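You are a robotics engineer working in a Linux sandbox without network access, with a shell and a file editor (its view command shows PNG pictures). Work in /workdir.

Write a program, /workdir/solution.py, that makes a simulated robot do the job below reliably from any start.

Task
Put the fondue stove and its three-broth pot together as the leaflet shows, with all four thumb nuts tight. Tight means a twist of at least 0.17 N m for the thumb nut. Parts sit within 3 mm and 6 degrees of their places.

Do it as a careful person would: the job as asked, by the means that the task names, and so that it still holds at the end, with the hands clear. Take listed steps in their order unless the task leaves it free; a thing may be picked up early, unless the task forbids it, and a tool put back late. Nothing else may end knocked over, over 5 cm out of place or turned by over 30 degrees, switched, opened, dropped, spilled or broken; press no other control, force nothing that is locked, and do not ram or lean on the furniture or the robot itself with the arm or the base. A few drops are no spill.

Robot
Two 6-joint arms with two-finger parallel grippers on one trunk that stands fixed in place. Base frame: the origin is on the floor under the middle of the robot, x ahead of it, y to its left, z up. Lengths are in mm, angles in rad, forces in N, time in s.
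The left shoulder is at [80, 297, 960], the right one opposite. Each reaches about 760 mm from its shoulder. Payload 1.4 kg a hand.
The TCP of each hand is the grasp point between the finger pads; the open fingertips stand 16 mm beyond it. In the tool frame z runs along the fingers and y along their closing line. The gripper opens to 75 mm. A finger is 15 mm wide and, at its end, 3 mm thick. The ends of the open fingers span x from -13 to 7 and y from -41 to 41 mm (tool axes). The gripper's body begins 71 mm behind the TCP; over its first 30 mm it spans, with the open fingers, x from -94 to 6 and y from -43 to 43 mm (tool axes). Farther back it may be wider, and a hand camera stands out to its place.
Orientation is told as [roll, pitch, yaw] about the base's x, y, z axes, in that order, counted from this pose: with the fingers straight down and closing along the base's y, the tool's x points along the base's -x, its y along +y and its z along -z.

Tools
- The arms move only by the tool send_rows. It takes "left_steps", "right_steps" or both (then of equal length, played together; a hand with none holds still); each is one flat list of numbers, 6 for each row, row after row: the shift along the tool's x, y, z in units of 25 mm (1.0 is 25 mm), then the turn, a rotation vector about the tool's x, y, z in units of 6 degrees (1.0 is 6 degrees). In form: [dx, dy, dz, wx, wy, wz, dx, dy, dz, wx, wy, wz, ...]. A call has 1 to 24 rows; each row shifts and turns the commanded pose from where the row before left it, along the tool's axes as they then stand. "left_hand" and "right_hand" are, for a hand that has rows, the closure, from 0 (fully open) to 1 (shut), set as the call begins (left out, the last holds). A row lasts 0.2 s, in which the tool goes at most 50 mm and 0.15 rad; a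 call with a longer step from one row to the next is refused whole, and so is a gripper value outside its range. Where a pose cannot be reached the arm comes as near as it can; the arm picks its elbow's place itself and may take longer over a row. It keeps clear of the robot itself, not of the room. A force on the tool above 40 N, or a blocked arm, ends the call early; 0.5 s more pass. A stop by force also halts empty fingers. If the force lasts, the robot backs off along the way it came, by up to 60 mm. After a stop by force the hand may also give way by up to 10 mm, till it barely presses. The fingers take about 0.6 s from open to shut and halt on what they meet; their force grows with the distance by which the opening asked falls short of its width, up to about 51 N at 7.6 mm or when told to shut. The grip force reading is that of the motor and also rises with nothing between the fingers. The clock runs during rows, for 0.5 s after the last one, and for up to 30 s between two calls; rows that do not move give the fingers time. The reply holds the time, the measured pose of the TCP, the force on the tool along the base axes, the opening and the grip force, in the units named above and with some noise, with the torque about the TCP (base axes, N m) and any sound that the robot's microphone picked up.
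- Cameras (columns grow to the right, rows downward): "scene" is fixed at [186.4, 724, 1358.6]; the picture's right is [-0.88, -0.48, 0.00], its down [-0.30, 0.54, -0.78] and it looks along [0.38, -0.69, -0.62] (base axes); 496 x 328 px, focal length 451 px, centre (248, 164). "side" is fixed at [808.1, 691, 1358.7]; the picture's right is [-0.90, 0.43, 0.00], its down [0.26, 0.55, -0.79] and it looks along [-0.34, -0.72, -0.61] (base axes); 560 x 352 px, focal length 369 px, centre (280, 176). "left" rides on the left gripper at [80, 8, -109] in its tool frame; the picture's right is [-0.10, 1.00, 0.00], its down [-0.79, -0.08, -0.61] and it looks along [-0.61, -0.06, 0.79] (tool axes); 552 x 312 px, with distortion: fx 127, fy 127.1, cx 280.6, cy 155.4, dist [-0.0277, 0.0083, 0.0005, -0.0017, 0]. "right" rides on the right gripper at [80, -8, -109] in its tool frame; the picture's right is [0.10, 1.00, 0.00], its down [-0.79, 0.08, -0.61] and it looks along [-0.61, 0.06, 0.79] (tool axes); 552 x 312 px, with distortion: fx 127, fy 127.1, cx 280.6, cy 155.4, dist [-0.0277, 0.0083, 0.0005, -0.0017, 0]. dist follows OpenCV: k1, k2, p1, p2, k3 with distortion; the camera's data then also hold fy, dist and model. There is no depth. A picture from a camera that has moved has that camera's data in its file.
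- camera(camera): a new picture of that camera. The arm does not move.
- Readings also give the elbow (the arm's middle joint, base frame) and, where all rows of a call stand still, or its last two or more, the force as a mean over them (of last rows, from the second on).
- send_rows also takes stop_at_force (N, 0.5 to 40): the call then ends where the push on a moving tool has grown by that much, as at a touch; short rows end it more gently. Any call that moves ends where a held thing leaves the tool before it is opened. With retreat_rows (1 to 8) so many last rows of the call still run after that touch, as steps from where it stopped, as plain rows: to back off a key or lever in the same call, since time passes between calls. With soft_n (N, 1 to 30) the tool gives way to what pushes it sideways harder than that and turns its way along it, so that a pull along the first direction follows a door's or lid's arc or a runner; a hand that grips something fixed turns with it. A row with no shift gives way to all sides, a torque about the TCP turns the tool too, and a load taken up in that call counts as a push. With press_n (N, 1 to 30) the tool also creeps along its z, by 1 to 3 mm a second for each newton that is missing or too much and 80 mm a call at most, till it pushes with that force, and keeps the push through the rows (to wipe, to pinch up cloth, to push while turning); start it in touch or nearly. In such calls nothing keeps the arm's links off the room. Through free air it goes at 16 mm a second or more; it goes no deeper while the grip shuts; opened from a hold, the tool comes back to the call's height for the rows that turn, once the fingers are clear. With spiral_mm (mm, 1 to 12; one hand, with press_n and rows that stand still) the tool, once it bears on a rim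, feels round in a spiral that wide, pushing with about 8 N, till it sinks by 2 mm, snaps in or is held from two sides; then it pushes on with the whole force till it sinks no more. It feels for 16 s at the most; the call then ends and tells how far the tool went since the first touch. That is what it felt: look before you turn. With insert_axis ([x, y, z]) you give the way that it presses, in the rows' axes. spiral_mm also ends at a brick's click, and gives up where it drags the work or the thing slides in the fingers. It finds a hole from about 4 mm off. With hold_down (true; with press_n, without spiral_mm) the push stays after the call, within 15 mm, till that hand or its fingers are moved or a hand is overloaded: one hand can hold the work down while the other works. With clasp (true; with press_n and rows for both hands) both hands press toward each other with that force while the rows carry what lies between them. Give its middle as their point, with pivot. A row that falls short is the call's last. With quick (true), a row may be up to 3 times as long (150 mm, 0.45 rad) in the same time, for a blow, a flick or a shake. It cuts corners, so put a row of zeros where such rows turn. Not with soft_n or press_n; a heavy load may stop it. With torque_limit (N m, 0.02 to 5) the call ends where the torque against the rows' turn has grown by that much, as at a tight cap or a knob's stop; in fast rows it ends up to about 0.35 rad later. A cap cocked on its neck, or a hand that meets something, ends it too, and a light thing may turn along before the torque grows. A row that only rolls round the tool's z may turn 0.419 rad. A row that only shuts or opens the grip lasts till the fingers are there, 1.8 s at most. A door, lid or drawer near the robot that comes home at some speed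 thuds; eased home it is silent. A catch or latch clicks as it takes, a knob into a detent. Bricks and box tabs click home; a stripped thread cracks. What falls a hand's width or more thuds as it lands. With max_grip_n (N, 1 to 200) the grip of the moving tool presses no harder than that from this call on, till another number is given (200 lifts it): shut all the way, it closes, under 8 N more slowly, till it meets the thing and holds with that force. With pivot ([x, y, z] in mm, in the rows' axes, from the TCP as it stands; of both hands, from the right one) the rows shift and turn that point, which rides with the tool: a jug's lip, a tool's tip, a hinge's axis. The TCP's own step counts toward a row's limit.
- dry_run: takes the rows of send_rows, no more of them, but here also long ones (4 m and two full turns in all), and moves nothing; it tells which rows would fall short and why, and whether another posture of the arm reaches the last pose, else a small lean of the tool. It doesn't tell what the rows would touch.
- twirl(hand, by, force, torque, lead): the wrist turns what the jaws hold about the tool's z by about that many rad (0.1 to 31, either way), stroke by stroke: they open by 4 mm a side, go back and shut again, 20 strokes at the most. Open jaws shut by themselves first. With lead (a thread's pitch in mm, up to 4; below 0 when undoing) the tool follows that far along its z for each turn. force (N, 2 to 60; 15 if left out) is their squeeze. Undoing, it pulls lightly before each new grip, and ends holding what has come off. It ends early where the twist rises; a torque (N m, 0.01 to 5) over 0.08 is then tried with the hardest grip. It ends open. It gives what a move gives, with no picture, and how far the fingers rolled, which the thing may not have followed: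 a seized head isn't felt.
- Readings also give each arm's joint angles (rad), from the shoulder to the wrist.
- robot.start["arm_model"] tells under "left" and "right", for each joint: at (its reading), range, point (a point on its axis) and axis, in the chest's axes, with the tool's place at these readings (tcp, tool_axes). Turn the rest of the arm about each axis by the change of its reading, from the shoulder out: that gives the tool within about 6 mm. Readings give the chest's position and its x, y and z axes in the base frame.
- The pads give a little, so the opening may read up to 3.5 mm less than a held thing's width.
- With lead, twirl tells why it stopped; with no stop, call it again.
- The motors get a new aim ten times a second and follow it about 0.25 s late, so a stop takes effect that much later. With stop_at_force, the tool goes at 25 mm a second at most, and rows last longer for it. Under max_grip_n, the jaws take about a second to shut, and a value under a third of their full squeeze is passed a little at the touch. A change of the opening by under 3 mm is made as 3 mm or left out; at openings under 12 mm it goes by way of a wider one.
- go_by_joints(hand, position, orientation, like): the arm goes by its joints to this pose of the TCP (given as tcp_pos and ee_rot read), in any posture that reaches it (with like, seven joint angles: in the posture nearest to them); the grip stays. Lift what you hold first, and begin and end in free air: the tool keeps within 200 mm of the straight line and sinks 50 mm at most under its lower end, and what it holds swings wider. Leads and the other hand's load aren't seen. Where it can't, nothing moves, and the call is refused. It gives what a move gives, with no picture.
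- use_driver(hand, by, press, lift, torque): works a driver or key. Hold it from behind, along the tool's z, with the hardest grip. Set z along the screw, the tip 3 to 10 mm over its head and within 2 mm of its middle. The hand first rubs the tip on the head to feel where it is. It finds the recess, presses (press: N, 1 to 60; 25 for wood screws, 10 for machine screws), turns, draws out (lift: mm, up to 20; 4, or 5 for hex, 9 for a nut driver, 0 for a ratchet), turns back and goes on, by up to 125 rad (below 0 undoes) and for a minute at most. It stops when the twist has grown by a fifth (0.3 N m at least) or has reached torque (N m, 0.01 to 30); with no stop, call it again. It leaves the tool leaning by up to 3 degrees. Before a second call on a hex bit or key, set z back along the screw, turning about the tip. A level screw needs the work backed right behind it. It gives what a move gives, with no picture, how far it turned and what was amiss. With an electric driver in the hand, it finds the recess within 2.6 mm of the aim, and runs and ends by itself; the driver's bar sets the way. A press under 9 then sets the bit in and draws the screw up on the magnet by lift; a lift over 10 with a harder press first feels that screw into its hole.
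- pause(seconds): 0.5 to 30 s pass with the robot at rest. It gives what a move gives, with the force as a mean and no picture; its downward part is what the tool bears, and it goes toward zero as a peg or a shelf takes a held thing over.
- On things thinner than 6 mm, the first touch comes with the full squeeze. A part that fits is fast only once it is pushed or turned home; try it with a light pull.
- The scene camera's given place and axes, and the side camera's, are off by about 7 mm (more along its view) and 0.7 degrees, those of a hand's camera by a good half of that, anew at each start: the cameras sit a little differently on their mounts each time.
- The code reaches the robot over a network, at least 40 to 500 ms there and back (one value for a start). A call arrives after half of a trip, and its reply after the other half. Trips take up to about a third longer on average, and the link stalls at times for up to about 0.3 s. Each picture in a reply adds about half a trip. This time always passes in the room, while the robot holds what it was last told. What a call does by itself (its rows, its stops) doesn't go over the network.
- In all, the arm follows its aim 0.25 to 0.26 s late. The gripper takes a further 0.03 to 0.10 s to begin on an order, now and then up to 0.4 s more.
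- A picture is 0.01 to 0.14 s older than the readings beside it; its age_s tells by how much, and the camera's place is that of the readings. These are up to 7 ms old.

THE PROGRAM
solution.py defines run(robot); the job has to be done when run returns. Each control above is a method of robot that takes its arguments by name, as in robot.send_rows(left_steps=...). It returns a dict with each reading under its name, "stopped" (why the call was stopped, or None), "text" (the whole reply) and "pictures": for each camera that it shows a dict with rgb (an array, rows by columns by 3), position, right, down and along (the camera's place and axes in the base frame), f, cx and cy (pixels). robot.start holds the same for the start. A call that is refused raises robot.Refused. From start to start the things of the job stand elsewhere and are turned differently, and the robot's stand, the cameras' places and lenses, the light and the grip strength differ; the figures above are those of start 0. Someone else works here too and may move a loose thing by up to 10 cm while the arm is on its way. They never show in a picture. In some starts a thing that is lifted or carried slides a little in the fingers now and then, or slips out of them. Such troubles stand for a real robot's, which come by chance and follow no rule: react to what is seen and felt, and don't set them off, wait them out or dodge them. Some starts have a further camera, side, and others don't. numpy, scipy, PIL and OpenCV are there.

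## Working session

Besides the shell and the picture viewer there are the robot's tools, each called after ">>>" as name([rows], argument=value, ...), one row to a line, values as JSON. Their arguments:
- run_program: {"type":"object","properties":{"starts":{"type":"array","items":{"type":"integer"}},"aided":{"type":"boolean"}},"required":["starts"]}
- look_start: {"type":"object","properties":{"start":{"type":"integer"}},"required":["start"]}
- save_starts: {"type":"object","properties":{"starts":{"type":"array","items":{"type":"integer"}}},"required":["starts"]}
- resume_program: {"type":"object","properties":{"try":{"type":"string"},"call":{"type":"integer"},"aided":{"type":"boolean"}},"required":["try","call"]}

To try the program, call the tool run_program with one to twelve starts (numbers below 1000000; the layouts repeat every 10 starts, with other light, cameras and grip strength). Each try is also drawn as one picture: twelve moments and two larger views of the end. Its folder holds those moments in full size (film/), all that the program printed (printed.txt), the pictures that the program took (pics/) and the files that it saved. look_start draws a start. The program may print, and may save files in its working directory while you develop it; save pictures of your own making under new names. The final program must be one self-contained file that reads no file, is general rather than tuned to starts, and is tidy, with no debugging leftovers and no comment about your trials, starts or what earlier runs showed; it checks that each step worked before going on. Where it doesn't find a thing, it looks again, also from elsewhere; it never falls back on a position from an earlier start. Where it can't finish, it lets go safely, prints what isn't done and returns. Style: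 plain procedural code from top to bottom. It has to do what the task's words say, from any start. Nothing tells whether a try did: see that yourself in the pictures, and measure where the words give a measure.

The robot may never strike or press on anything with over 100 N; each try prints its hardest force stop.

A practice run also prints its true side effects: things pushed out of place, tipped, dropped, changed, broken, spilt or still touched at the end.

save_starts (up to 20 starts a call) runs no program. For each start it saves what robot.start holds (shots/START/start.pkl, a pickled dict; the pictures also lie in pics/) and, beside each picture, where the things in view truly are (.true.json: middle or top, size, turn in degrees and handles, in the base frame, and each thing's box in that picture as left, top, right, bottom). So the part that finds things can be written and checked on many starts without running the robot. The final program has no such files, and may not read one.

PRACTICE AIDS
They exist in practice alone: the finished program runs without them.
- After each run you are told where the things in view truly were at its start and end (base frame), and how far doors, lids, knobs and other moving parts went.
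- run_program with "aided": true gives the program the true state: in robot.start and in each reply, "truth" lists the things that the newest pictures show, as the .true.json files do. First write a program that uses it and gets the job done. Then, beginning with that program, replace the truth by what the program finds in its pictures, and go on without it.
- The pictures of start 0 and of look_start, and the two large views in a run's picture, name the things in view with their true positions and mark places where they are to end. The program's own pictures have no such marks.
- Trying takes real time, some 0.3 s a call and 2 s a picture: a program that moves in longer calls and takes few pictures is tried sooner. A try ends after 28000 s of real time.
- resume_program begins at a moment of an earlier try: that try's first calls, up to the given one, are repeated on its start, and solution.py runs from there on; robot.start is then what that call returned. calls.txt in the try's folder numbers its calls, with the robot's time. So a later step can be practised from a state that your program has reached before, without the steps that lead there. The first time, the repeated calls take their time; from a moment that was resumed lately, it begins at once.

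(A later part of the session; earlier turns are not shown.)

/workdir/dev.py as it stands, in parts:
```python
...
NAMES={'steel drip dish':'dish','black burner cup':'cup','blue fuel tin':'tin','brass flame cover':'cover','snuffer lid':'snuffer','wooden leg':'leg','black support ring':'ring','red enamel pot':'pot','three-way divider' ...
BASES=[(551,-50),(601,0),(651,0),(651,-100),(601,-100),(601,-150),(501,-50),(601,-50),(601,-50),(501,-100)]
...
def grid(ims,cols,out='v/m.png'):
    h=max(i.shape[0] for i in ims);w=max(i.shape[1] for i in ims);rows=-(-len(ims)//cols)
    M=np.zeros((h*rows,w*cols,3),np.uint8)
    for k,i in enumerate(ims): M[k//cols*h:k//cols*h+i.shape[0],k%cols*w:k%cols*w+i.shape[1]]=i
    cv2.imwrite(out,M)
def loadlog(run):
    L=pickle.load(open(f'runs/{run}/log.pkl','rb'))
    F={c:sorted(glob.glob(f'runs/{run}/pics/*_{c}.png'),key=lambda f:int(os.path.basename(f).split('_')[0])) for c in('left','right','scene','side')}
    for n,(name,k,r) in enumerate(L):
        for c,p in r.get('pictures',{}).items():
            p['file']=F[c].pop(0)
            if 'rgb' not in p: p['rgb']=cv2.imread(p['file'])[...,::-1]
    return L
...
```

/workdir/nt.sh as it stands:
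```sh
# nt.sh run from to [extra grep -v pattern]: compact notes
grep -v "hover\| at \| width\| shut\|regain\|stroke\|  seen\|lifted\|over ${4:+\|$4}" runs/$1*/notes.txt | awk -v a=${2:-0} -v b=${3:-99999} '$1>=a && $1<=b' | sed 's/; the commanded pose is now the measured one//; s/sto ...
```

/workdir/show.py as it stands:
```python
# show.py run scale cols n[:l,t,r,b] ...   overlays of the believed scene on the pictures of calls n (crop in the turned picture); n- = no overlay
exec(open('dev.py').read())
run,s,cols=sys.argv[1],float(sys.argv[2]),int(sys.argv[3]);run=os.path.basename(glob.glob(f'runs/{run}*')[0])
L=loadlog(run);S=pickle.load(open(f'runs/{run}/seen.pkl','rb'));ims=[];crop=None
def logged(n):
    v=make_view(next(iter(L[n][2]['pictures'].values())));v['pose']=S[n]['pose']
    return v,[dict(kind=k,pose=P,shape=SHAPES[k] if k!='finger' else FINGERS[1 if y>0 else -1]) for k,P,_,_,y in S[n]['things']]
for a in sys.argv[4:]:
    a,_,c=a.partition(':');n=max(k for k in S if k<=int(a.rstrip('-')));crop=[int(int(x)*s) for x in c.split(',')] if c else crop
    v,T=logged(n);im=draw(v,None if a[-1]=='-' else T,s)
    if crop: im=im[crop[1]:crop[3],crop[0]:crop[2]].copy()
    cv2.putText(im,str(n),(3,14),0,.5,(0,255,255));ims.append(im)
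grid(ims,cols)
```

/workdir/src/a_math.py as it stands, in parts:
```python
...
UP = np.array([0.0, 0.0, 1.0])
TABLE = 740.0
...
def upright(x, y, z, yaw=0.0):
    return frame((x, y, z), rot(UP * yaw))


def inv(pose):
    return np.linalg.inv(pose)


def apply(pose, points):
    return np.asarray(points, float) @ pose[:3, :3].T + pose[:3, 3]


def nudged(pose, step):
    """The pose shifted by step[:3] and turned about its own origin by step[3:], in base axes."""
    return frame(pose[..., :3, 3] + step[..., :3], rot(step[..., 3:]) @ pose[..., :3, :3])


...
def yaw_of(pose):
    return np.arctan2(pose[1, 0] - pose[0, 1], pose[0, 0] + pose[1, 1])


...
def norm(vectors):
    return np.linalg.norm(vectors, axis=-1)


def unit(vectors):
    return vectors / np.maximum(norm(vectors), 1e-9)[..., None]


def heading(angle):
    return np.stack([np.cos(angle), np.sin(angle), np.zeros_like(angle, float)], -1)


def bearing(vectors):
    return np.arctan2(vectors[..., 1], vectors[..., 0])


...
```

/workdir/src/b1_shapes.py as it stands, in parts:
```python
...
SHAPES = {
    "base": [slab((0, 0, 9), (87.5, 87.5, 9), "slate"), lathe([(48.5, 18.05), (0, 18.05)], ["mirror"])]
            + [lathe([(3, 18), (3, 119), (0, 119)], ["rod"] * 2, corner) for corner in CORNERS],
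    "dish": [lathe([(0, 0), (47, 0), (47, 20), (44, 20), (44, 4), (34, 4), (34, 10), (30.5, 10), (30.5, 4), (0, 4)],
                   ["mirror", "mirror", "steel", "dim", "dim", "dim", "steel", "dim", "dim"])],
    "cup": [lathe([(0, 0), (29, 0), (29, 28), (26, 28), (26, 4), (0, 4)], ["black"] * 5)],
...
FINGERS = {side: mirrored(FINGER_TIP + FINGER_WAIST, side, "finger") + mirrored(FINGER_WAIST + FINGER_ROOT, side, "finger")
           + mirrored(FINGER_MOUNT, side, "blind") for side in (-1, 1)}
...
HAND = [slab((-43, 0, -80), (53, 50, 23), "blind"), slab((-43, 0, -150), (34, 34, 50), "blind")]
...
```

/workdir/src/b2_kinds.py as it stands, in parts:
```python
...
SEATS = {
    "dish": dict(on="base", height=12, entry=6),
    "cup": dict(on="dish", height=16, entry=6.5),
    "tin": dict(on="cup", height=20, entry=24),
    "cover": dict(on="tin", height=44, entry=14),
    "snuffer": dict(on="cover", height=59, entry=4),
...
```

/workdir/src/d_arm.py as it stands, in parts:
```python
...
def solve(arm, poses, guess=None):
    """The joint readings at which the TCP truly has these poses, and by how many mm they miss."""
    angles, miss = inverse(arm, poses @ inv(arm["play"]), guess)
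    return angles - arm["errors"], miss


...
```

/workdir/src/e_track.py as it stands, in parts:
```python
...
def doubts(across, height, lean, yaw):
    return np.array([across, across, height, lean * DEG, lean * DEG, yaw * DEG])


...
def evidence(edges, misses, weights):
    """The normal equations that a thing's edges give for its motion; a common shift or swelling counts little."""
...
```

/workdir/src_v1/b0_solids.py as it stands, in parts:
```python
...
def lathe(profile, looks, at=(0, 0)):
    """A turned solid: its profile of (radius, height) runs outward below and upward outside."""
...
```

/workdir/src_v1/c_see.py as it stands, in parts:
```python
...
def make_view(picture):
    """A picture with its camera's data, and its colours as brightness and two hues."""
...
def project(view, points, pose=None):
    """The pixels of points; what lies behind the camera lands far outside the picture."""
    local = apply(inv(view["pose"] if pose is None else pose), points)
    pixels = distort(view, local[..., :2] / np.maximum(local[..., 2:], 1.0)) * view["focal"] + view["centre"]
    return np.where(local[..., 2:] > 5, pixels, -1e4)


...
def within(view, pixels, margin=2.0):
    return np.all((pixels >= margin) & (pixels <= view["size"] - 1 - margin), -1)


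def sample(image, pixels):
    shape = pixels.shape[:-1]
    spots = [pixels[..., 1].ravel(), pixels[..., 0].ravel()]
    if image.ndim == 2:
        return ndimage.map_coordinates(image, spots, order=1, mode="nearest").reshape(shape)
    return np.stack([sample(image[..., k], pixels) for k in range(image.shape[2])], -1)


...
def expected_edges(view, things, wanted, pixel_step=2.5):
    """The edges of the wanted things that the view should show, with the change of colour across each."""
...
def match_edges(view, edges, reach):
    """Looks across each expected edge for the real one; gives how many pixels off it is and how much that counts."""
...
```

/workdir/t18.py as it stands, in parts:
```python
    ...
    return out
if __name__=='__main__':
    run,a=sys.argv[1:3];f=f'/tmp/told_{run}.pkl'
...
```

```bash
cd /workdir; for s in 9 19 0 4; do echo == $s; grep "TRIAL\|take\|TROUBLE\|STOP" runs/013_start$s/notes.txt | sed 's/\. / /g; s/\.\]/]/g; s/right joints allow[^|]*|//; s/left joints allow[^|]*|//; s/TRIAL//' | cut -c1-260; done
```

```text
== 9
15 take nut right tilt 25
35 STOP stopped in row 2 (right hand): it sank and bears again, or is held from two sides; the commanded pose is now the measured one
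36  nut 3 [2.6 0 2.6] [1.6 1.5 -5] [2 1.2 -5.4] t 7 [-1.1, -1.3, 3.9] base [-0.6 -0.4] slip [0 0 -0.2] 0.5 the right tool went since the first touch: [-0.8, 0.9, -4.5]|stopped in row 2 (right hand): it sank and bears again, or is held from twstopped in row 2 (
51  nut own [-2.2 0.5 3] [-1.3 -1 -1] [-0.4 -0.7 -0.6] t 6 [0.1, 0.9, 9.1] base [-0.6 -0.7] slip [0.1 0.1 -0.3] 0.5 -1.5 -1.0 -1.0 -1.2 -1.0 -1.0 
58  nut 8 [2.6 0.7 3.1] [2.6 4.9 -2.8] [4 2.5 -3.4] t 18 [-0.8, -3.0, 5.4] base [-0.2 0.9] slip [0.2 0.2 -0.1] 0.0 the right tool went since the first touch: [1.6, 4.2, -1.9]None
70 STOP stopped in row 2 (right hand): it sank and bears again, or is held from two sides; the commanded pose is now the measured one
71  nut 3 [-2.6 0.8 2.7] [3.6 2.6 -6.7] [4.1 2 -6.7] t 17 [-0.5, 1.9, 1.1] base [-0.5 0.4] slip [0.1 0.2 0.1] 0.2 the right tool went since the first touch: [7.4, 3.0, -5.4]|stopped in row 2 (right hand): it sank and bears again, or is held from twostopped in 
88  nut own [-4.1 0.4 0.4] [-1.9 -1 -1.7] [-2.1 0.8 -1.4] t 6 [-3.8, -1.2, 8.1] base [0.1 -1.2] slip [0.2 0.1 -0.1] 0.1 -2.0 -2.4 -1.6 -1.9 -1.9 -1.7 
100  nut 3 [-2.5 1.7 2.6] [-6 -2.6 -2] [-4.8 -4.9 -2.4] t 18 [3.1, -0.8, 2.5] base [-0.3 1.1] slip [0.1 0 0] 0.1 the right tool went since the first touch: [-1.2, -4.9, -0.6]None
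== 19
15 take nut right tilt 25
37  nut 3 [1.7 3.6 3.5] [0.9 5.5 -6.7] [4.4 1.6 -6] t 19 [-1.1, -4.7, 8.6] base [-2.4 3] slip [0.6 0.4 0.8] 0.2 the right tool went since the first touch: [-0.9, 0.0, -1.7]None
51  nut own [-1.1 -0.9 -2] [-5.5 -0.3 -5.5] [3.1 1.3 -6.4] t 1 [6.2, 2.1, -4.7] base [-8 -3.4] slip [0.6 0.3 -1.1] 1.3 -5.5 
63  nut 8 [0.7 -2.5 2.9] [-6.1 -2.5 -7.4] [5.6 0.9 -7.6] t 18 [-6.4, -8.2, 1.4] base [-11.5 -4.5] slip [0.6 0.4 0.2] 1.7 the right tool went since the first touch: [-1.0, 0.0, -0.7]None
75 STOP stopped in row 2 (right hand): it sank and bears again, or is held from two sides; the commanded pose is now the measured one
76  nut 3 [-0.1 2.8 2.2] [-3.7 -2.4 -6.3] [6.1 1 -6.5] t 15 [1.4, 0.3, -3.0] base [-10.4 -3.2] slip [-0.1 -0 -0.5] 0.0 the right tool went since the first touch: [-0.3, -3.9, -3.4]|stopped in row 2 (right hand): it sank and bears again, or is held from tstoppe
90  nut own [-0.6 0.2 2.7] [-4.8 -4.4 -3.8] [3.4 0.5 -5.9] t 2 [-2.5, -3.0, -2.8] base [-9.2 -3.9] slip [0.5 0.4 -1.7] 1.5 -3.1 -3.8 
103  nut 3 [-1.2 -0.3 3.1] [-9 4 4.6] [2 8 3.7] t 17 [0.0, -2.0, -7.4] base [-13.3 -2.4] slip [-0.1 -0.2 -0.5] 1.0 the right tool went since the first touch: [-7.2, 3.1, 1.1]None
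== 0
15 take nut left tilt 45
34 STOP stopped in row 2 (left hand): it sank and bears again, or is held from two sides; the commanded pose is now the measured one
35  nut 3 [2.4 0.8 2] [0 0.5 -4.9] [0.6 -0.2 -4.3] t 12 [-4.7, 2.1, 3.5] base [-0.3 0.5] slip [-0 -0.3 -0] 0.2 the left tool went since the first touch: [-1.5, 0.1, -4.5]|stopped in row 2 (left hand): it sank and bears again, or is held from two sistopped in r
48  nut own [0.9 1.2 -0.4] [1.2 -0.1 -5.3] [1.7 -0.9 -4.4] t 1 [-0.3, -0.2, 2.0] base [-0.3 0.6] slip [-0.1 -0.3 0.1] 0.5 -5.3 
59  nut 3 [0.9 -2.6 1.9] [4.3 6.1 -8.1] [7 -8.3 -7] t 18 [-6.5, -3.1, 6.7] base [-0.9 12.4] slip [-0 -0.4 0.5] 0.2 the left tool went since the first touch: [-1.2, 1.9, -0.8]None
73  nut own [-0 1.7 0.5] [-2.2 5.3 -7.4] [4.1 -1.8 -6.1] t 1 [0.8, -2.7, 6.9] base [-4.2 5.3] slip [-0.1 -0.9 -0.2] 2.2 -7.4 
87  nut 8 [3.8 -0.2 6.5] [6.6 5.8 -4] [10.4 3.1 -1.5] t 18 [-7.6, 1.4, 9.7] base [-0.4 0.1] slip [-0.1 -0.8 -0.4] 1.4 the left tool went since the first touch: [4.4, 2.4, -0.4]None
100 STOP stopped in row 2 (left hand): it sank and bears again, or is held from two sides; the commanded pose is now the measured one
101  nut 3 [-0.9 -0.4 1.7] [5.3 -2.3 -6.2] [5.4 -1.4 -5.8] t 18 [-1.5, 1.3, 3.1] base [0.3 0.4] slip [0 -0.2 -0.2] 0.4 the left tool went since the first touch: [6.5, -2.2, -5.3]|stopped in row 2 (left hand): it sank and bears again, or is held from two sistop
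120  nut own [5.1 -4.3 11.1] [6.1 -16.5 8.6] [8.4 -18.1 8.8] t 6 [-4.7, 2.0, -0.7] base [-1 0.6] slip [0 -0.3 -0.3] 0.6 4.4 8.3 4.6 7.0 7.6 8.6 
133 STOP stopped in row 2 (left hand): it sank and bears again, or is held from two sides; the commanded pose is now the measured one
134  nut 1 [0.2 -2.9 1.3] [4.6 -1.9 -6.8] [5.6 -1.4 -6.7] t 11 [3.5, -0.8, 0.4] base [-1.2 -0.9] slip [-0 -0.1 0.1] 0.2 the left tool went since the first touch: [4.8, 1.5, -5.3]|stopped in row 2 (left hand): it sank and bears again, or is held from two sistop
153  nut own [7.4 -1.2 11.5] [10.9 -11.1 10.2] [9.5 -11.3 8.7] t 6 [4.3, -1.6, -1.2] base [-0.3 1.8] slip [-0 -0.5 -0.3] 1.3 7.4 9.7 5.9 5.7 8.0 10.2 
166 STOP stopped in row 2 (left hand): it sank and bears again, or is held from two sides; the commanded pose is now the measured one
167  nut 3 [7.1 -1.8 10] [6.6 -1.7 -8] [6.5 -1.6 -7.4] t 6 [-0.7, 0.8, 4.2] base [-0.8 0.4] slip [0 0.1 0.4] 0.3 the left tool went since the first touch: [3.7, -1.3, -5.2]|stopped in row 2 (left hand): it sank and bears again, or is held from two sstopped in 
181  nut 1 [-5.7 1.4 0.5] [-15.3 2.8 -46.1] [-13 2.6 -44.3] t 16 [-0.5, 0.4, 1.1] base [-0.4 -0.5] slip [-0 -0.5 -0] 1.1 the left tool went since the first touch: [-7.8, 2.1, -40.8]None
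200  nut own [-1.4 2.7 6.4] [6.8 -9 1] [6.5 -4.4 0.9] t 6 [-3.7, 1.9, -1.0] base [0.9 -2.5] slip [-0.1 -0.3 0.4] 0.6 3.6 5.2 4.7 1.7 0.9 1.0 
== 4
15 take leg right tilt 55
19 TROUBLE the fingers don't get round the leg
53 take leg right tilt 50
80  leg own [-2.6 -0.4 2] [1.7 0.5 -1.1] [0.7 0.5 -2.7] t 6 [0.4, 0.6, -1.6] base [-0.3 -0.4] slip [-0 -0.1 0.1] 0.1 -2.4 -0.5 -1.5 -3.1 -2.2 -1.1 
91 STOP stopped in row 2 (right hand): it sank and bears again, or is held from two sides; the commanded pose is now the measured one
92  leg 3 [1 0 0.4] [6.6 3.1 -57.1] [4.4 1.8 -58.6] t 17 [1.6, 0.4, -0.1] base [0.4 0.6] slip [-1.1 -1.3 -0.4] 1.3 the right tool went since the first touch: [2.3, 1.6, -36.9]|stopped in row 2 (right hand): it sank and bears again, or is held from twostopped i
108  leg own [1.8 3.5 6.3] [1.9 3.3 -3.7] [1.2 1.5 -5.2] t 3 [4.6, 0.9, -1.5] base [-0.1 0.9] slip [-0 -0 0] 0.2 -1.6 -1.4 -3.7 
118  leg 3 [1.8 2.1 2.4] [3.3 2.2 -72] [2.3 0.9 -72.5] t 16 [-2.9, -1.5, 0.9] base [0.8 1] slip [-0 0.1 -0] 0.3 the right tool went since the first touch: [0.9, 0.5, -31.0]None
132  leg own [-0.8 -3.1 2.4] [1.9 -0.3 -4.5] [1 0.1 -5.4] t 1 [6.6, 2.4, -0.1] base [-0 -0.1] slip [-0 -0.1 -0] 0.0 -4.5 
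143  leg 8 [2.5 1.1 2.6] [4.3 1.3 -70.2] [2.9 0.5 -71.2] t 13 [0.9, 0.5, 0.3] base [0.8 0.8] slip [-0 0.1 -0] 0.3 right joints allow a turn about the tool's z of: [2.094, -1.92]None
162  leg own [-2.6 0.3 2.4] [4.2 0.7 -0.7] [2.6 1.3 -1.6] t 6 [-4.3, -0.8, -1.1] base [0.1 -0.5] slip [0.1 0.1 0.1] 0.3 -0.0 1.7 1.4 -0.6 0.4 -0.7 
174  leg 1 [0.5 2.5 2.8] [2.3 1.6 -40.7] [1.3 0.7 -41.3] t 9 [1.0, 0.2, 2.5] base [0.3 0.6] slip [-0.1 -0.2 -0] 0.1 the right tool went since the first touch: [1.0, 0.5, -41.3]None
188  leg own [-1.7 -1.2 2.9] [1.5 2 -5.4] [1.1 0.2 -6.8] t 1 [5.7, 1.5, 0.5] base [0 0.6] slip [-0.1 -0 0] 0.1 -5.4 
201  leg 1 [1.3 2 0.5] [2 1.3 -43.1] [1.4 0.8 -43.3] t 13 [-2.9, 0.2, 1.1] base [0.3 0.2] slip [-0 0.1 -0] 0.2 right joints allow a turn about the tool's z of: [2.094, -1.92]None
```

```bash
cd /workdir; export OMP_NUM_THREADS=1; cat > t19.py <<'E'
exec(open('dev.py').read())
for s,rod in((9,(434,-167)),(0,(618,17))):
    L=pickle.load(open(f'runs/013_start{s}/log.pkl','rb'));S=pickle.load(open(f'runs/013_start{s}/seen.pkl','rb'))
    ns=[int(l.split()[0]) for l in open(f'runs/013_start{s}/notes.txt') if 'TRIAL' in l]
    for n in ns:
        T=L[n][2].get('truth',[]);T=T if isinstance(T,list) else T['things']
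        print(s,n,[(np.array(t['centre'])-(*rod,740+119+6.5),{k:v for k,v in t.items() if k not in('name','centre','box','size')}) for t in T if 'nut' in t['name'] and t['centre'][2]>790],len(T))
print(L[n][2]['truth'][0])
E
python t19.py; python show.py 013_start0 4 5 35:246,130,316,215 48 59 87 101 134 167 167- 101- 35-
```

```text
9 36 [(array([ 0. ,  0. , -5.5]), {'yaw': 14.0, 'tilt': 0, 'foot_top_z': [854.0, 867.0]})] 16
9 51 [(array([-6. , -2. ,  0.5]), {'yaw': 14.0, 'tilt': 2, 'foot_top_z': [859.0, 873.0]})] 16
9 58 [(array([-3. ,  1. , -1.5]), {'yaw': 11.0, 'tilt': 3, 'foot_top_z': [857.0, 872.0]})] 16
9 71 [(array([-2. ,  0. , -5.5]), {'yaw': 8.0, 'tilt': 0, 'foot_top_z': [854.0, 867.0]})] 16
9 88 [(array([-11. ,  -2. ,   0.5]), {'yaw': 6.0, 'tilt': 6, 'foot_top_z': [858.0, 874.0]})] 16
9 100 [(array([-15. ,  -9. ,  -0.5]), {'yaw': 7.0, 'tilt': 2, 'foot_top_z': [858.0, 872.0]})] 16
0 35 [] 16
0 48 [] 16
0 59 [] 16
0 73 [] 16
0 87 [] 16
0 101 [] 16
0 120 [] 16
0 134 [] 16
0 153 [] 16
0 167 [] 16
0 181 [] 16
0 200 [] 16
{'name': 'steel drip dish', 'centre': [661.0, 322.0, 750.0], 'size': [94.0, 94.0, 20.0], 'yaw': 44.0, 'tilt': 0, 'foot_top_z': [740.0, 760.0]}
```

View /workdir/v/m.png

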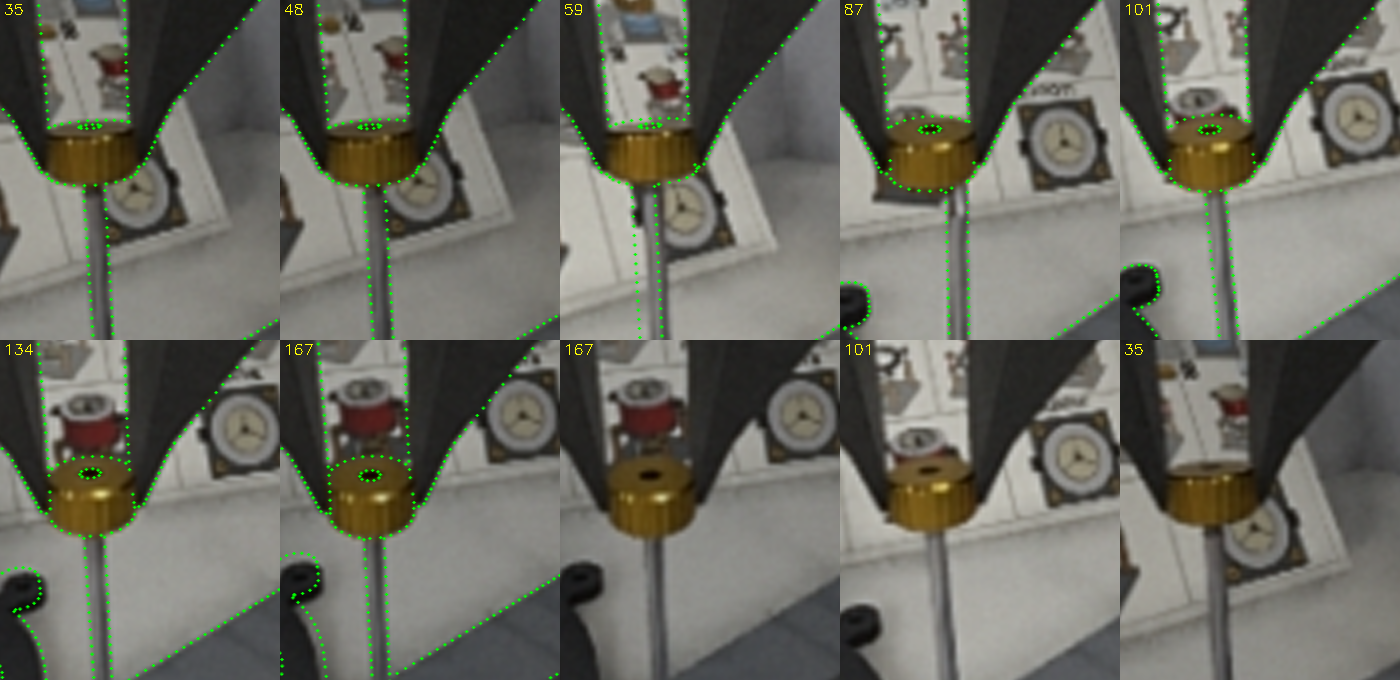

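```bash
cd /workdir; export OMP_NUM_THREADS=1
cat > t20.py <<'E'
# t20.py runs: error of the held part relative to the base, along the sight / across / up  (aided runs; base truth from start)
exec(open('dev.py').read())
MID=dict(dish=10,cup=14,tin=19,cover=9.5,snuffer=11,leg=40,ring=5,nut=6.5,pot=45,divider=48,guard=11.5)
for run in sys.argv[1:]:
    L=pickle.load(open(f'runs/{run}/log.pkl','rb'));S=pickle.load(open(f'runs/{run}/seen.pkl','rb'));b0=upright(*BASES[int(run.split('start')[1])%10],TABLE);out={}
    for n,s in S.items():
        T=L[n][2].get('truth',[]);base=[P for k,P,*_ in s['things'] if k=='base']
        if not base or s['tool'] is None: continue
        for k,P,sup,sh,_ in s['things']:
            if k in('finger','base','divider') or P[2,3]<TABLE+15 or norm(P[:3,3]-s['tool'][:3,3])>110 or norm((P-base[0])[:2,3])>110: continue
            est=apply(b0@inv(base[0])@P,UP*MID[k]);C=[np.array(t['centre']) for t in T if NAMES[t['name']]==k];C=[c for c in C if norm(c-est)<12]
            if not C: continue
            sight=heading(bearing(P[:3,3]-s['pose'][:3,3]));e=est-C[0]
            out.setdefault(k,[]).append((e@sight,e@np.cross(UP,sight),e[2]))
    for k,v in out.items(): print(run,k,len(v),np.mean(v,0).round(1),np.std(v,0).round(1))
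print({NAMES[t['name']]:t['size'] for t in L[0][2]['truth']})
E
python t20.py 013_start6 013_start16 013_start4; bash nt.sh 013_start6 | grep -v "find near" | tail -22;  bash nt.sh 013_start16 | grep -v "find near\|fit" | tail -22
```

```text
013_start6 leg 14 [0.9 0.  0.3] [0.7 0.3 0.6]
013_start6 ring 3 [-0.9 -0.   1.8] [0.4 0.1 0.6]
013_start6 pot 2 [0.  0.4 1.1] [0.4 0.1 0. ]
013_start6 guard 3 [-1.3  0.7 -0.2] [0.6 0.7 0.3]
013_start16 leg 13 [1.5 0.4 0.8] [1.1 0.5 0.7]
013_start16 ring 3 [-0.5  0.   1.9] [0.2 0.4 0.6]
013_start16 pot 2 [ 0.  -0.3  0.5] [0.3 0.2 0.5]
013_start16 guard 3 [-2.2 -1.4  1.1] [1.3 0.6 0.7]
013_start4 leg 31 [6.2 1.6 0.6] [1.7 1.1 0.5]
{'dish': [94.0, 94.0, 20.0], 'cup': [58.0, 58.0, 28.0], 'tin': [50.0, 50.0, 38.0], 'cover': [58.0, 58.0, 19.0], 'snuffer': [50.0, 50.0, 22.0], 'leg': [22.0, 22.0, 80.0], 'ring': [159.0, 159.0, 10.0], 'pot': [200.0, 140.0, 90.0], 'divider': [114.0, 99.0, 96.0], 'guard': [144.0, 144.0, 23.0], 'nut': [25.0, 25.0, 13.0]}
83 fit leg [428.5 18.1] left cost 1.1 tilt 25
[3 pecks] 134  left leg 1.00/46 [-0.3 -0.6 -0.6 0 -0.1 -0.1] base 0.82/169 [497.3 -50.4 -0.3]
134 fit leg [430 -117] right cost 1.1 tilt 40
[1 pecks] 172  left leg 1.00/57 [1.6 -0.3 -0.4 0.2 -0.5 0.4] base 0.89/190 [496.9 -51.6 0.1]
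172 fit ring [496.9 -51.6] left cost 1.2 tilt 30
[1 pecks] 207  left ring 0.92/257 [0.6 -0.7 1.5 -0 -0.2 0.1] base 0.88/120 [495.2 -50.2 -0.4]
207 fit pot [495.6 -50.7] right cost 1.3 tilt 30
[1 pecks] 242  left pot 0.69/182 [0 -0.6 -0.8 -0.3 0.2 -0] base 0.98/20 [494.7 -50.9 -0.8]
242 fit divider [495 -51.7] right cost 1.4 tilt 45
[1 pecks] 276  left divider 0.77/65 [0.2 2.4 -0.9 0.4 0.2 -0.6] base 0.00/0 [497.4 -50.5 -0]
276 fit guard [497.8 -51.2] right cost 1.8 tilt 35
281 TROUBLE the guard has moved
290   search [('guard', (0.39), [358.0, -248.0, 751.0])]
296   search [('guard', (0.38), [358.0, -248.0, 751.0])]
302   search [('guard', (0.35), [358.0, -248.0, 751.0])]
308   search [('guard', (0.34), [358.0, -248.0, 751.0])]
314   search [('guard', (0.35), [357.0, -249.0, 752.0])]
314 fit guard [498.3 -51.6] right cost 1.8 tilt 45
316 TROUBLE the guard has moved
325   search [('guard', (0.45), [358.0, -248.0, 752.0])]
325 fit guard [498.5 -51.5] right cost 1.9 tilt 40
[1 pecks] 355  left guard 0.55/152 [-0.5 1.9 -1.3 -0.9 0.8 0.7] base 1.00/14 [496.5 -49.9 -0.2]
195   search [('leg', (0.51), [374.0, 81.0, 780.0])]
[1 pecks] 231  left leg 1.00/50 [1.5 2.1 -0.2 0.9 -0.8 0.4] base 0.93/141 [498.1 -52.5 -0.1]
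[1 pecks] 263  left ring 0.92/253 [0.6 -0.1 1.5 -0.1 -0 -0.2] base 0.93/120 [497 -50.9 -0.2]
[1 pecks] 303  left pot 0.66/183 [0.9 1 -1 -0.3 0.3 0.5] base 0.97/19 [496.5 -50.5 -0.5]
314 TROUBLE there is no way for the right hand
327  parked divider 0.54/101 [3.1 0.4 -0 -0 0 -0.1]
[1 pecks] 368  left divider 0.67/74 [1.4 2.8 -1.7 0.6 0.5 0.1] base 0.00/0 [496.9 -52.7 0.5]
370 TROUBLE the guard has moved
379   search [('guard', (0.5), [358.0, -251.0, 752.0])]
381 TROUBLE the guard has moved
390   search [('guard', (0.48), [358.0, -251.0, 752.0])]
392 TROUBLE the guard has moved
401   search [('guard', (0.48), [358.0, -251.0, 752.0])]
403 TROUBLE the guard has moved
412   search [('guard', (0.45), [357.0, -252.0, 752.0])]
416 TROUBLE the guard has moved
425   search [('guard', (0.48), [358.0, -251.0, 752.0])]
427 TROUBLE the guard has moved
436   search [('guard', (0.46), [358.0, -251.0, 752.0])]
440 TROUBLE the guard has moved
449   search [('guard', (0.49), [358.0, -249.0, 752.0])]
[1 pecks] 481  left guard 0.48/172 [0.7 0.1 0.3 -0.8 0.2 -0] base 0.95/26 [496.2 -53 -0.7]
```

```bash
cd /workdir; export OMP_NUM_THREADS=1; awk '$1>=368 && $1<=460' runs/013_start16/notes.txt | grep "hover\|shut\|lifted" | cut -c1-70 | paste -sd'|' ; python show.py 013_start16 2 3 370-:156,130,396,312 370 392 453- 481- 481
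```

```text
370  hover guard 0.29/200 [-2.8 -3.7 5.1]|381  hover guard 0.24/191 [-0. -0. 0.]|392  hover guard 0.20/196 [0. 0. 0.]|403  hover guard 0.26/199 [0. -0. 0.]|414  hover guard 0.37/192 [-2.4 -0.5 -0.]|416  hover guard 0.24/194 [-0.1 -0.1 0.]|427  hover guard 0.26/194 [-0. 0. 0.]|438  hover guard 0.34/196 [-5.5 0.4 2.4]|440  hover guard 0.27/197 [-0. -0. -0.]|451  hover guard 0.41/198 [2.7 -4.4 -0.]|453  hover guard 0.37/188 [-0.6 -1.3 -0.]|457  shut guard 0.39/183 [1.5 -1. -0.9 -0.1 0. -0.6]|459  lifted guard 0.46/183 [1.1 -0.8 -1. 1. 0.6 -1.1] 3.0 [1.0, -1.3, 
```

View /workdir/v/m.png

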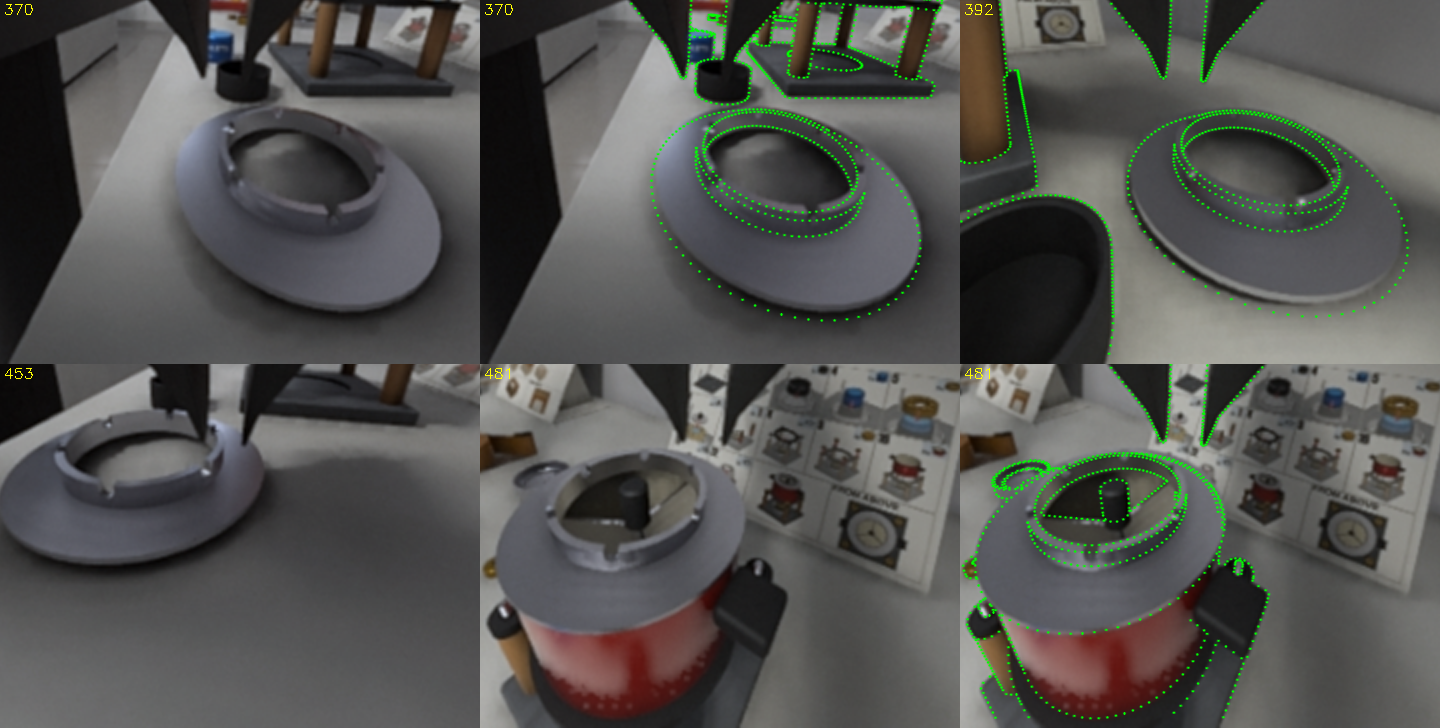

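```bash
cd /workdir; export OMP_NUM_THREADS=1; cat calib.py; cat > t21.py <<'E'
# (r,z) maps of edge strength round parts' axes, from logged views
exec(open('dev.py').read())
R={'guard':(36,80,-2,28),'snuffer':(0,32,-2,26),'dish':(24,54,-2,24),'ring':(50,84,-6,16),'pot':(46,80,-3,20),'nut':(0,18,-4,18)}
acc={k:[] for k in R};V={k:[] for k in R}
for run in ['013_start6','013_start16','012_start6','012_start4']:
    L=loadlog(run);S=pickle.load(open(f'runs/{run}/seen.pkl','rb'))
    for n,s in S.items():
        v=None
        for k,P,sup,sh,_ in s['things']:
            if k in R and sh and sh>(15 if k=='nut' else 40) and norm(P[:3,3]-s['pose'][:3,3])<230 and (sup>.45 or k=='guard') and len(V[k])<70:
                if v is None: v=make_view(next(iter(L[n][2]['pictures'].values())));v['pose']=s['pose']
                if k=='guard' and P[2,3]<TABLE+2:
                    if run[:3]!='013': continue
                    b=[Q for kk,Q,*_ in s['things'] if kk=='cup'][0];P=upright(b[0,3]+15,b[1,3]-122,TABLE)
                V[k].append((v,P))
def strength(v,P,r,z,a):
    pts=apply(P,(r[...,None,None]*heading(a)+z[...,None,None]*UP).reshape(-1,3)).reshape(r.shape+(len(a),3));t=heading(a+np.pi/2)@P[:3,:3].T
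    p=project(v,pts);al=unit(project(v,pts+.01*t)-p);nm=al[...,::-1]*[-1,1]
    lo,hi=sample(v['tones'],p-.6*nm),sample(v['tones'],p+.6*nm)
    return np.minimum(norm(hi-lo)/(25+(hi+lo)[...,0]/2),.25)*within(v,p)
ims=[]
for k,(r0,r1,z0,z1) in R.items():
    r,z=np.meshgrid(np.arange(r0,r1,.5),np.arange(z1,z0,-.5));M=0
    for v,P in V[k]: M=M+strength(v,P,r,z,np.arange(40)*np.pi/20).mean(-1)
    M=(M-M.min())/(M.max()-M.min());s=int(min(440/M.shape[1],330/M.shape[0]));im=cv2.applyColorMap(cv2.resize((M*255).astype(np.uint8),None,fx=s,fy=s),cv2.COLORMAP_TURBO)
    px=lambda q:(int((q[0]-r0)*2*s+s/2),int((z1-q[1])*2*s+s/2))
    pr=SHAPES[k][0]['profile']
    for a,b in zip(pr[:-1],pr[1:]): cv2.line(im,px(a),px(b),(255,255,255),1)
    pk=np.argwhere((M==ndimage.maximum_filter(M,5))&(M>.45));print(k,len(V[k]),[(float(r[i,j]),float(z[i,j]),round(float(M[i,j]),2)) for i,j in pk]);ims.append(im)
grid(ims,3)
E
python t21.py
```

```text
# calib.py kinds runs... : least-squares corrections of the lathe profiles from logged close views
exec(open('dev.py').read())
kinds=sys.argv[1].split(',');data={k:[] for k in kinds}
for a in sys.argv[2:]:
    run,_,upto=a.partition(':');run=os.path.basename(glob.glob(f'runs/{run}*')[0]);L=loadlog(run);S=pickle.load(open(f'runs/{run}/seen.pkl','rb'))
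    for n,s in S.items():
        if upto and not int(upto.split('-')[0])<=n<=int(upto.split('-')[1]): continue
        v=None
        for k,(kind,P,sup,shown,_) in enumerate(s['things']):
            if kind in kinds and sup>(.3 if kind in('pot','guard','snuffer','divider') else .7) and shown>25 and norm(P[:3,3]-s['pose'][:3,3])<260:
                if v is None:
                    v=make_view(next(iter(L[n][2]['pictures'].values())));v['pose']=s['pose'];v['blinds']=[dict(shape=HAND,pose=s['tool'])]
                data[kind].append((v,[dict(kind=kk,pose=PP,shape=SHAPES[kk] if kk!='finger' else FINGERS[1 if y>0 else -1]) for kk,PP,_,_,y in s['things']],k))
for kind in kinds:
    D=data[kind][::max(1,len(data[kind])//40)];shape=SHAPES[kind]
    lath=[s for s in shape if 'profile' in s];groups={}
    for s in lath: groups.setdefault(s['profile'].tobytes(),[]).append(s)
    groups=list(groups.values());V0=np.concatenate([g[0]['profile'] for g in groups]);N=2*len(V0)+1
    for it in range(3):
        H=np.zeros((N,N));b=np.zeros(N);sups=[]
        for v,T,k in D:
            e=expected_edges(v,T,[k])
            if len(e['worth'])<10: continue
            miss,w=match_edges(v,e,2.5);sups.append((e['worth']*(w>.3*e['worth'])*(abs(miss)<1)).sum()/e['worth'].sum());w=w/(1+(miss/.7)**2)/.5**2
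            A=np.zeros((len(miss),N));P=T[k]['pose'];sl=e['slope']@P[:3,:3];o=0
            for g in groups:
                pr=g[0]['profile']
                for s in g:
                    q=e['local']-s['at'];r=norm(q[:,:2]);rz=np.c_[r,q[:,2]];sr=(sl[:,:2]*q[:,:2]).sum(1)/np.maximum(r,1e-6);done=np.zeros(len(r),bool)
                    for j,p in enumerate(pr):
                        m=(norm(rz-p)<1e-4)&~done;A[m,o+2*j]=sr[m];A[m,o+2*j+1]=sl[m,2];done|=m
                    for j in range(len(pr)-1):
                        d=pr[j+1]-pr[j];t=(rz-pr[j])@d/(d@d);m=(norm(rz-pr[j]-t[:,None]*d)<1e-4)&(t>0)&(t<1)&~done
                        j2=0 if j+2==len(pr) and np.all(pr[0]==pr[-1]) else j+1
                        A[m,o+2*j]=sr[m]*(1-t[m]);A[m,o+2*j2]=sr[m]*t[m];done|=m
                o+=2*len(pr)
            A[:,-1]=e['outward']
            B=np.c_[e['slope'],np.cross(e['world']-P[:3,3],e['slope'])];C=np.linalg.inv(B.T@(B*w[:,None])+np.diag(1/doubts(1.5,1,.7,1.5)**2))
            AB=A.T@(B*w[:,None]);H+=A.T@(A*w[:,None])-AB@C@AB.T;b+=A.T@(w*miss)-AB@C@(B.T@(w*miss))
            x=C@(B.T@(w*miss));T[k]['pose']=nudged(P,x)
        V=np.concatenate([g[0]['profile'] for g in groups])
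        sig=np.full(V.shape,2.);sig[V0[:,0]==V0[:,0].max(),0]=.03 if kind not in('base','pot','ring') else 2;sig[V0[:,1]==0,1]=.02
        if kind!='base': sig[V0[:,1]==V0[:,1].max(),1]=.2
        pri=1/np.r_[sig.ravel(),.3]**2;C=np.linalg.inv(H/8+np.diag(pri));x=C@(b/8-pri*np.r_[(V-V0).ravel(),0]);o=0
        for g in groups:
            pr=g[0]['profile'];new=pr+x[o:o+2*len(pr)].reshape(-1,2);o+=2*len(pr);closed=np.all(pr[0]==pr[-1])
            if closed: new[-1]=new[0]
            for s in g: s['profile']=new;c=new[:-1] if closed else new;s['circles']=c[c[:,0]>0.5]
        if it in(0,2): print(kind,len(D),'support %.2f'%np.mean(sups),'swell %.2f'%x[-1])
    V=np.concatenate([g[0]['profile'] for g in groups]);sd=np.sqrt(np.diag(C))[:-1].reshape(-1,2)
    print('  ',' '.join(f"({p0[0]:g},{p0[1]:g})->({p[0]:.1f}{'?' if s[0]>.6 else ''},{p[1]:.1f}{'?' if s[1]>.6 else ''})" for p0,p,s in zip(V0,V,sd) if p0[0]>0))
guard 28 [(38.0, 26.5, 0.59), (43.5, 23.5, 1.0), (46.5, 22.5, 0.83), (38.5, 10.0, 0.89), (74.0, 9.0, 0.75), (43.5, 6.5, 0.93), (36.0, 4.0, 0.54), (38.5, 1.5, 0.52)]
snuffer 70 [(0.0, 26.0, 0.52), (2.5, 26.0, 0.49), (8.0, 21.5, 1.0), (8.0, 9.0, 0.75), (25.5, 7.5, 0.66), (29.0, 4.5, 0.47)]
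dish 70 [(43.5, 20.0, 1.0), (47.0, 20.0, 0.73), (31.0, 11.0, 0.69), (34.0, 11.0, 0.58), (49.5, 6.0, 0.51)]
ring 70 [(65.5, 16.0, 0.57), (76.0, 9.5, 0.92), (56.0, 8.0, 0.76), (79.0, 7.0, 0.84), (55.5, 2.0, 1.0), (72.5, -5.0, 0.47)]
pot 30 [(73.5, 18.0, 0.9), (71.5, 15.0, 0.99), (71.0, 13.5, 1.0), (70.0, 10.5, 1.0)]
nut 70 [(5.0, 18.0, 0.48), (0.0, 15.5, 0.77), (3.0, 13.0, 1.0), (12.5, 12.0, 0.9), (0.5, 11.0, 0.76), (12.5, 1.5, 0.63)]
```

View /workdir/v/m.png

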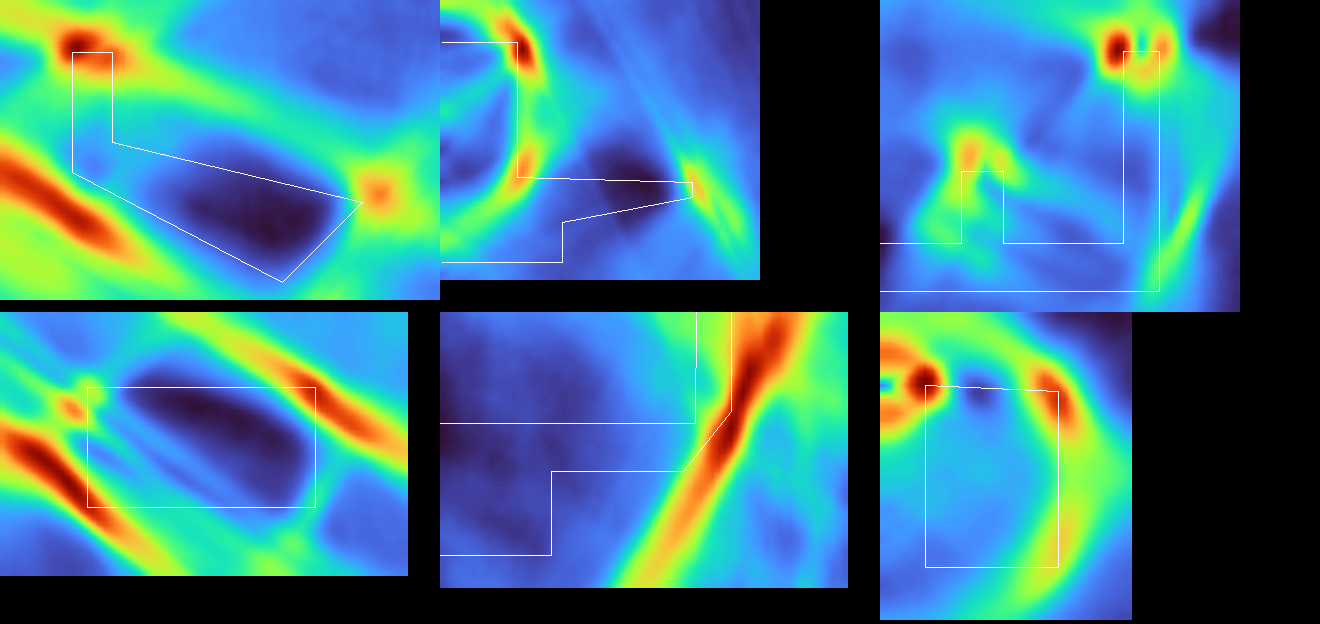

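```bash
cd /workdir; export OMP_NUM_THREADS=1; cat > t22.py <<'E'
# fit profile parameters with poses pinned by physics; per-view nuisance small
exec(open('dev.py').read())
from scipy.optimize import minimize
def gather(kind,runs,least=15,sup0=.5,far=230):
    out=[]
    for run,a,b in runs:
        L=loadlog(run);S=pickle.load(open(f'runs/{run}/seen.pkl','rb'))
        for n,s in S.items():
            if not a<=n<=b or s['tool'] is None: continue
            base=[P for k,P,*_ in s['things'] if k=='base']
            for j,(k,P,sup,sh,_) in enumerate(s['things']):
                if k!=kind or not sh or sh<least or sup<sup0 or norm(P[:3,3]-s['pose'][:3,3])>far or not base: continue
                q=inv(base[0])@P;seated=False
                if abs(P[2,3]-TABLE)<.7: P=upright(*P[:2,3],TABLE,yaw_of(P))
                elif kind in('nut','leg') and norm(abs(q[:2,3])-67)<3 and q[2,3]<SEATS[kind]['height']+1.5: P=base[0]@upright(*np.sign(q[:2,3])*67,q[2,3] if kind=='nut' else 18);seated=True
                elif kind not in('nut','leg') and norm(q[:2,3])<4 and abs(q[2,3]-SEATS[kind]['height'])<3: P=base[0]@upright(*q[:2,3]*(kind!='ring'),SEATS[kind]['height'],yaw_of(q));seated=True
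                else: continue
                v=make_view(next(iter(L[n][2]['pictures'].values())));v['pose']=s['pose'];v['blinds']=[dict(shape=HAND,pose=s['tool'])]
                T=[dict(kind=kk,pose=PP,shape=SHAPES[kk] if kk!='finger' else FINGERS[1 if y>0 else -1]) for kk,PP,_,_,y in s['things']];T[j]['pose']=P
                out.append((v,T,j,seated))
    return out
def refit(v,T,j,shape,doubt,reaches=(3,2,2)):
    T=[dict(t) for t in T];T[j]['shape']=shape;P0=T[j]['pose'];x=np.zeros(6);sup=0
    for reach in reaches:
        e=expected_edges(v,T,[j])
        if len(e['worth'])<8: return None
        miss,w=match_edges(v,e,reach);sup=(e['worth']*(w>.3*e['worth'])*(abs(miss)<1)).sum()/e['worth'].sum();w=w/(1+(miss/(.25*reach))**2)/.64
        e['world']=e['world']-P0[:3,3];H,g=evidence(e,miss,w);x=np.linalg.solve(H+np.diag(1/doubt**2),g+H@x);T[j]['pose']=nudged(P0,x)
    sight=heading(bearing(P0[:3,3]-v['pose'][:3,3]))
    return np.r_[x[:3]@sight,x[:3]@np.cross(UP,sight),x[2],sup,np.sqrt(np.mean(np.minimum(miss[w>.2],1.5)**2))]
def report(name,D,shape,doubt):
    R=np.array([r for r in(refit(v,T,j,shape,doubt) for v,T,j,_ in D) if r is not None])
    print(f'{name:34s} n{len(R)} along {np.median(R[:,0]):.2f}+-{R[:,0].std():.2f} across {np.median(R[:,1]):.2f}+-{R[:,1].std():.2f} z {np.median(R[:,2]):.2f}+-{R[:,2].std():.2f} sup {R[:,3].mean():.2f}/{np.percentile(R[:,3],10):.2f} rms {np.nanmean(R[:,4]):.3f}',flush=True)
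RUNS=[('012_start6',0,1020),('012_start4',0,900),('013_start6',0,999),('013_start16',0,999)]
if __name__=='__main__':
    D=[d for d in gather('nut',RUNS[:1]) if d[3]];free=doubts(4,3,1,1)
    for r,c in((12.5,0),(12.5,.8),(12.5,1.5),(12.2,0),(12.2,.8)):
        report(f'nut {r} {c}',D,[lathe([(3,0),(r-c-.01,0),(r,c+.01),(r,13-c-.01),(r-c-.01,13),(3,13),(3,0)],['brass']*5+['hole'])],free)
    D=[d for d in gather('leg',RUNS) if d[3]][::4]
    for r,c in((11,0),(11,.8),(10.8,0)):
        report(f'leg {r} {c}',D,[lathe([(4.4,0),(r-c-.01,0),(r,c+.01),(r,80-c-.01),(r-c-.01,80),(4.4,80),(4.4,0)],['wood']*5+['hole'])],free)
    D=gather('ring',RUNS,80)[::4]
    for ri,ro,h in((57,76,10),(56,76,10),(57,78,10),(56,77,10),(57,77,10),(57,76,9)):
        report(f'ring {ri} {ro} {h}',D,[lathe([(ri,0),(ro,0),(ro,h),(ri,h),(ri,0)],['black']*4)]+SHAPES['ring'][1:],free)
E
python t22.py
```

```text
nut 12.5 0                         n86 along 1.97+-0.81 across -0.17+-0.27 z -1.06+-0.55 sup 0.90/0.82 rms 0.500
nut 12.5 0.8                       n86 along 0.77+-0.75 across -0.17+-0.24 z -0.30+-0.42 sup 0.94/0.89 rms 0.346
nut 12.5 1.5                       n86 along -0.29+-0.65 across -0.13+-0.21 z 0.42+-0.36 sup 0.94/0.88 rms 0.352
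nut 12.2 0                         n86 along 0.99+-0.98 across -0.15+-0.28 z -0.60+-0.54 sup 0.90/0.75 rms 0.452
nut 12.2 0.8                       n86 along -0.34+-1.09 across -0.20+-0.24 z 0.32+-0.47 sup 0.94/0.88 rms 0.346
leg 11 0                           n33 along 1.07+-0.75 across 0.05+-0.44 z 0.02+-0.59 sup 0.91/0.78 rms 0.309
leg 11 0.8                         n33 along 0.66+-0.86 across 0.05+-0.45 z 0.27+-0.65 sup 0.90/0.78 rms 0.322
leg 10.8 0                         n33 along 0.69+-0.71 across -0.03+-0.44 z 0.41+-0.64 sup 0.91/0.78 rms 0.274
ring 57 76 10                      n19 along -0.40+-0.66 across 0.03+-0.44 z 1.08+-0.43 sup 0.92/0.82 rms 0.361
ring 56 76 10                      n19 along -0.54+-0.59 across -0.03+-0.24 z 1.29+-0.53 sup 0.87/0.70 rms 0.568
ring 57 78 10                      n19 along -0.40+-0.73 across 0.08+-0.56 z 0.67+-0.42 sup 0.73/0.66 rms 0.603
ring 56 77 10                      n19 along -0.47+-0.58 across 0.03+-0.30 z 0.97+-0.42 sup 0.70/0.45 rms 0.690
ring 57 77 10                      n19 along -0.33+-0.73 across 0.16+-0.54 z 0.76+-0.39 sup 0.86/0.76 rms 0.538
ring 57 76 9                       n19 along -0.44+-0.66 across 0.00+-0.38 z 1.30+-0.42 sup 0.91/0.80 rms 0.341
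```

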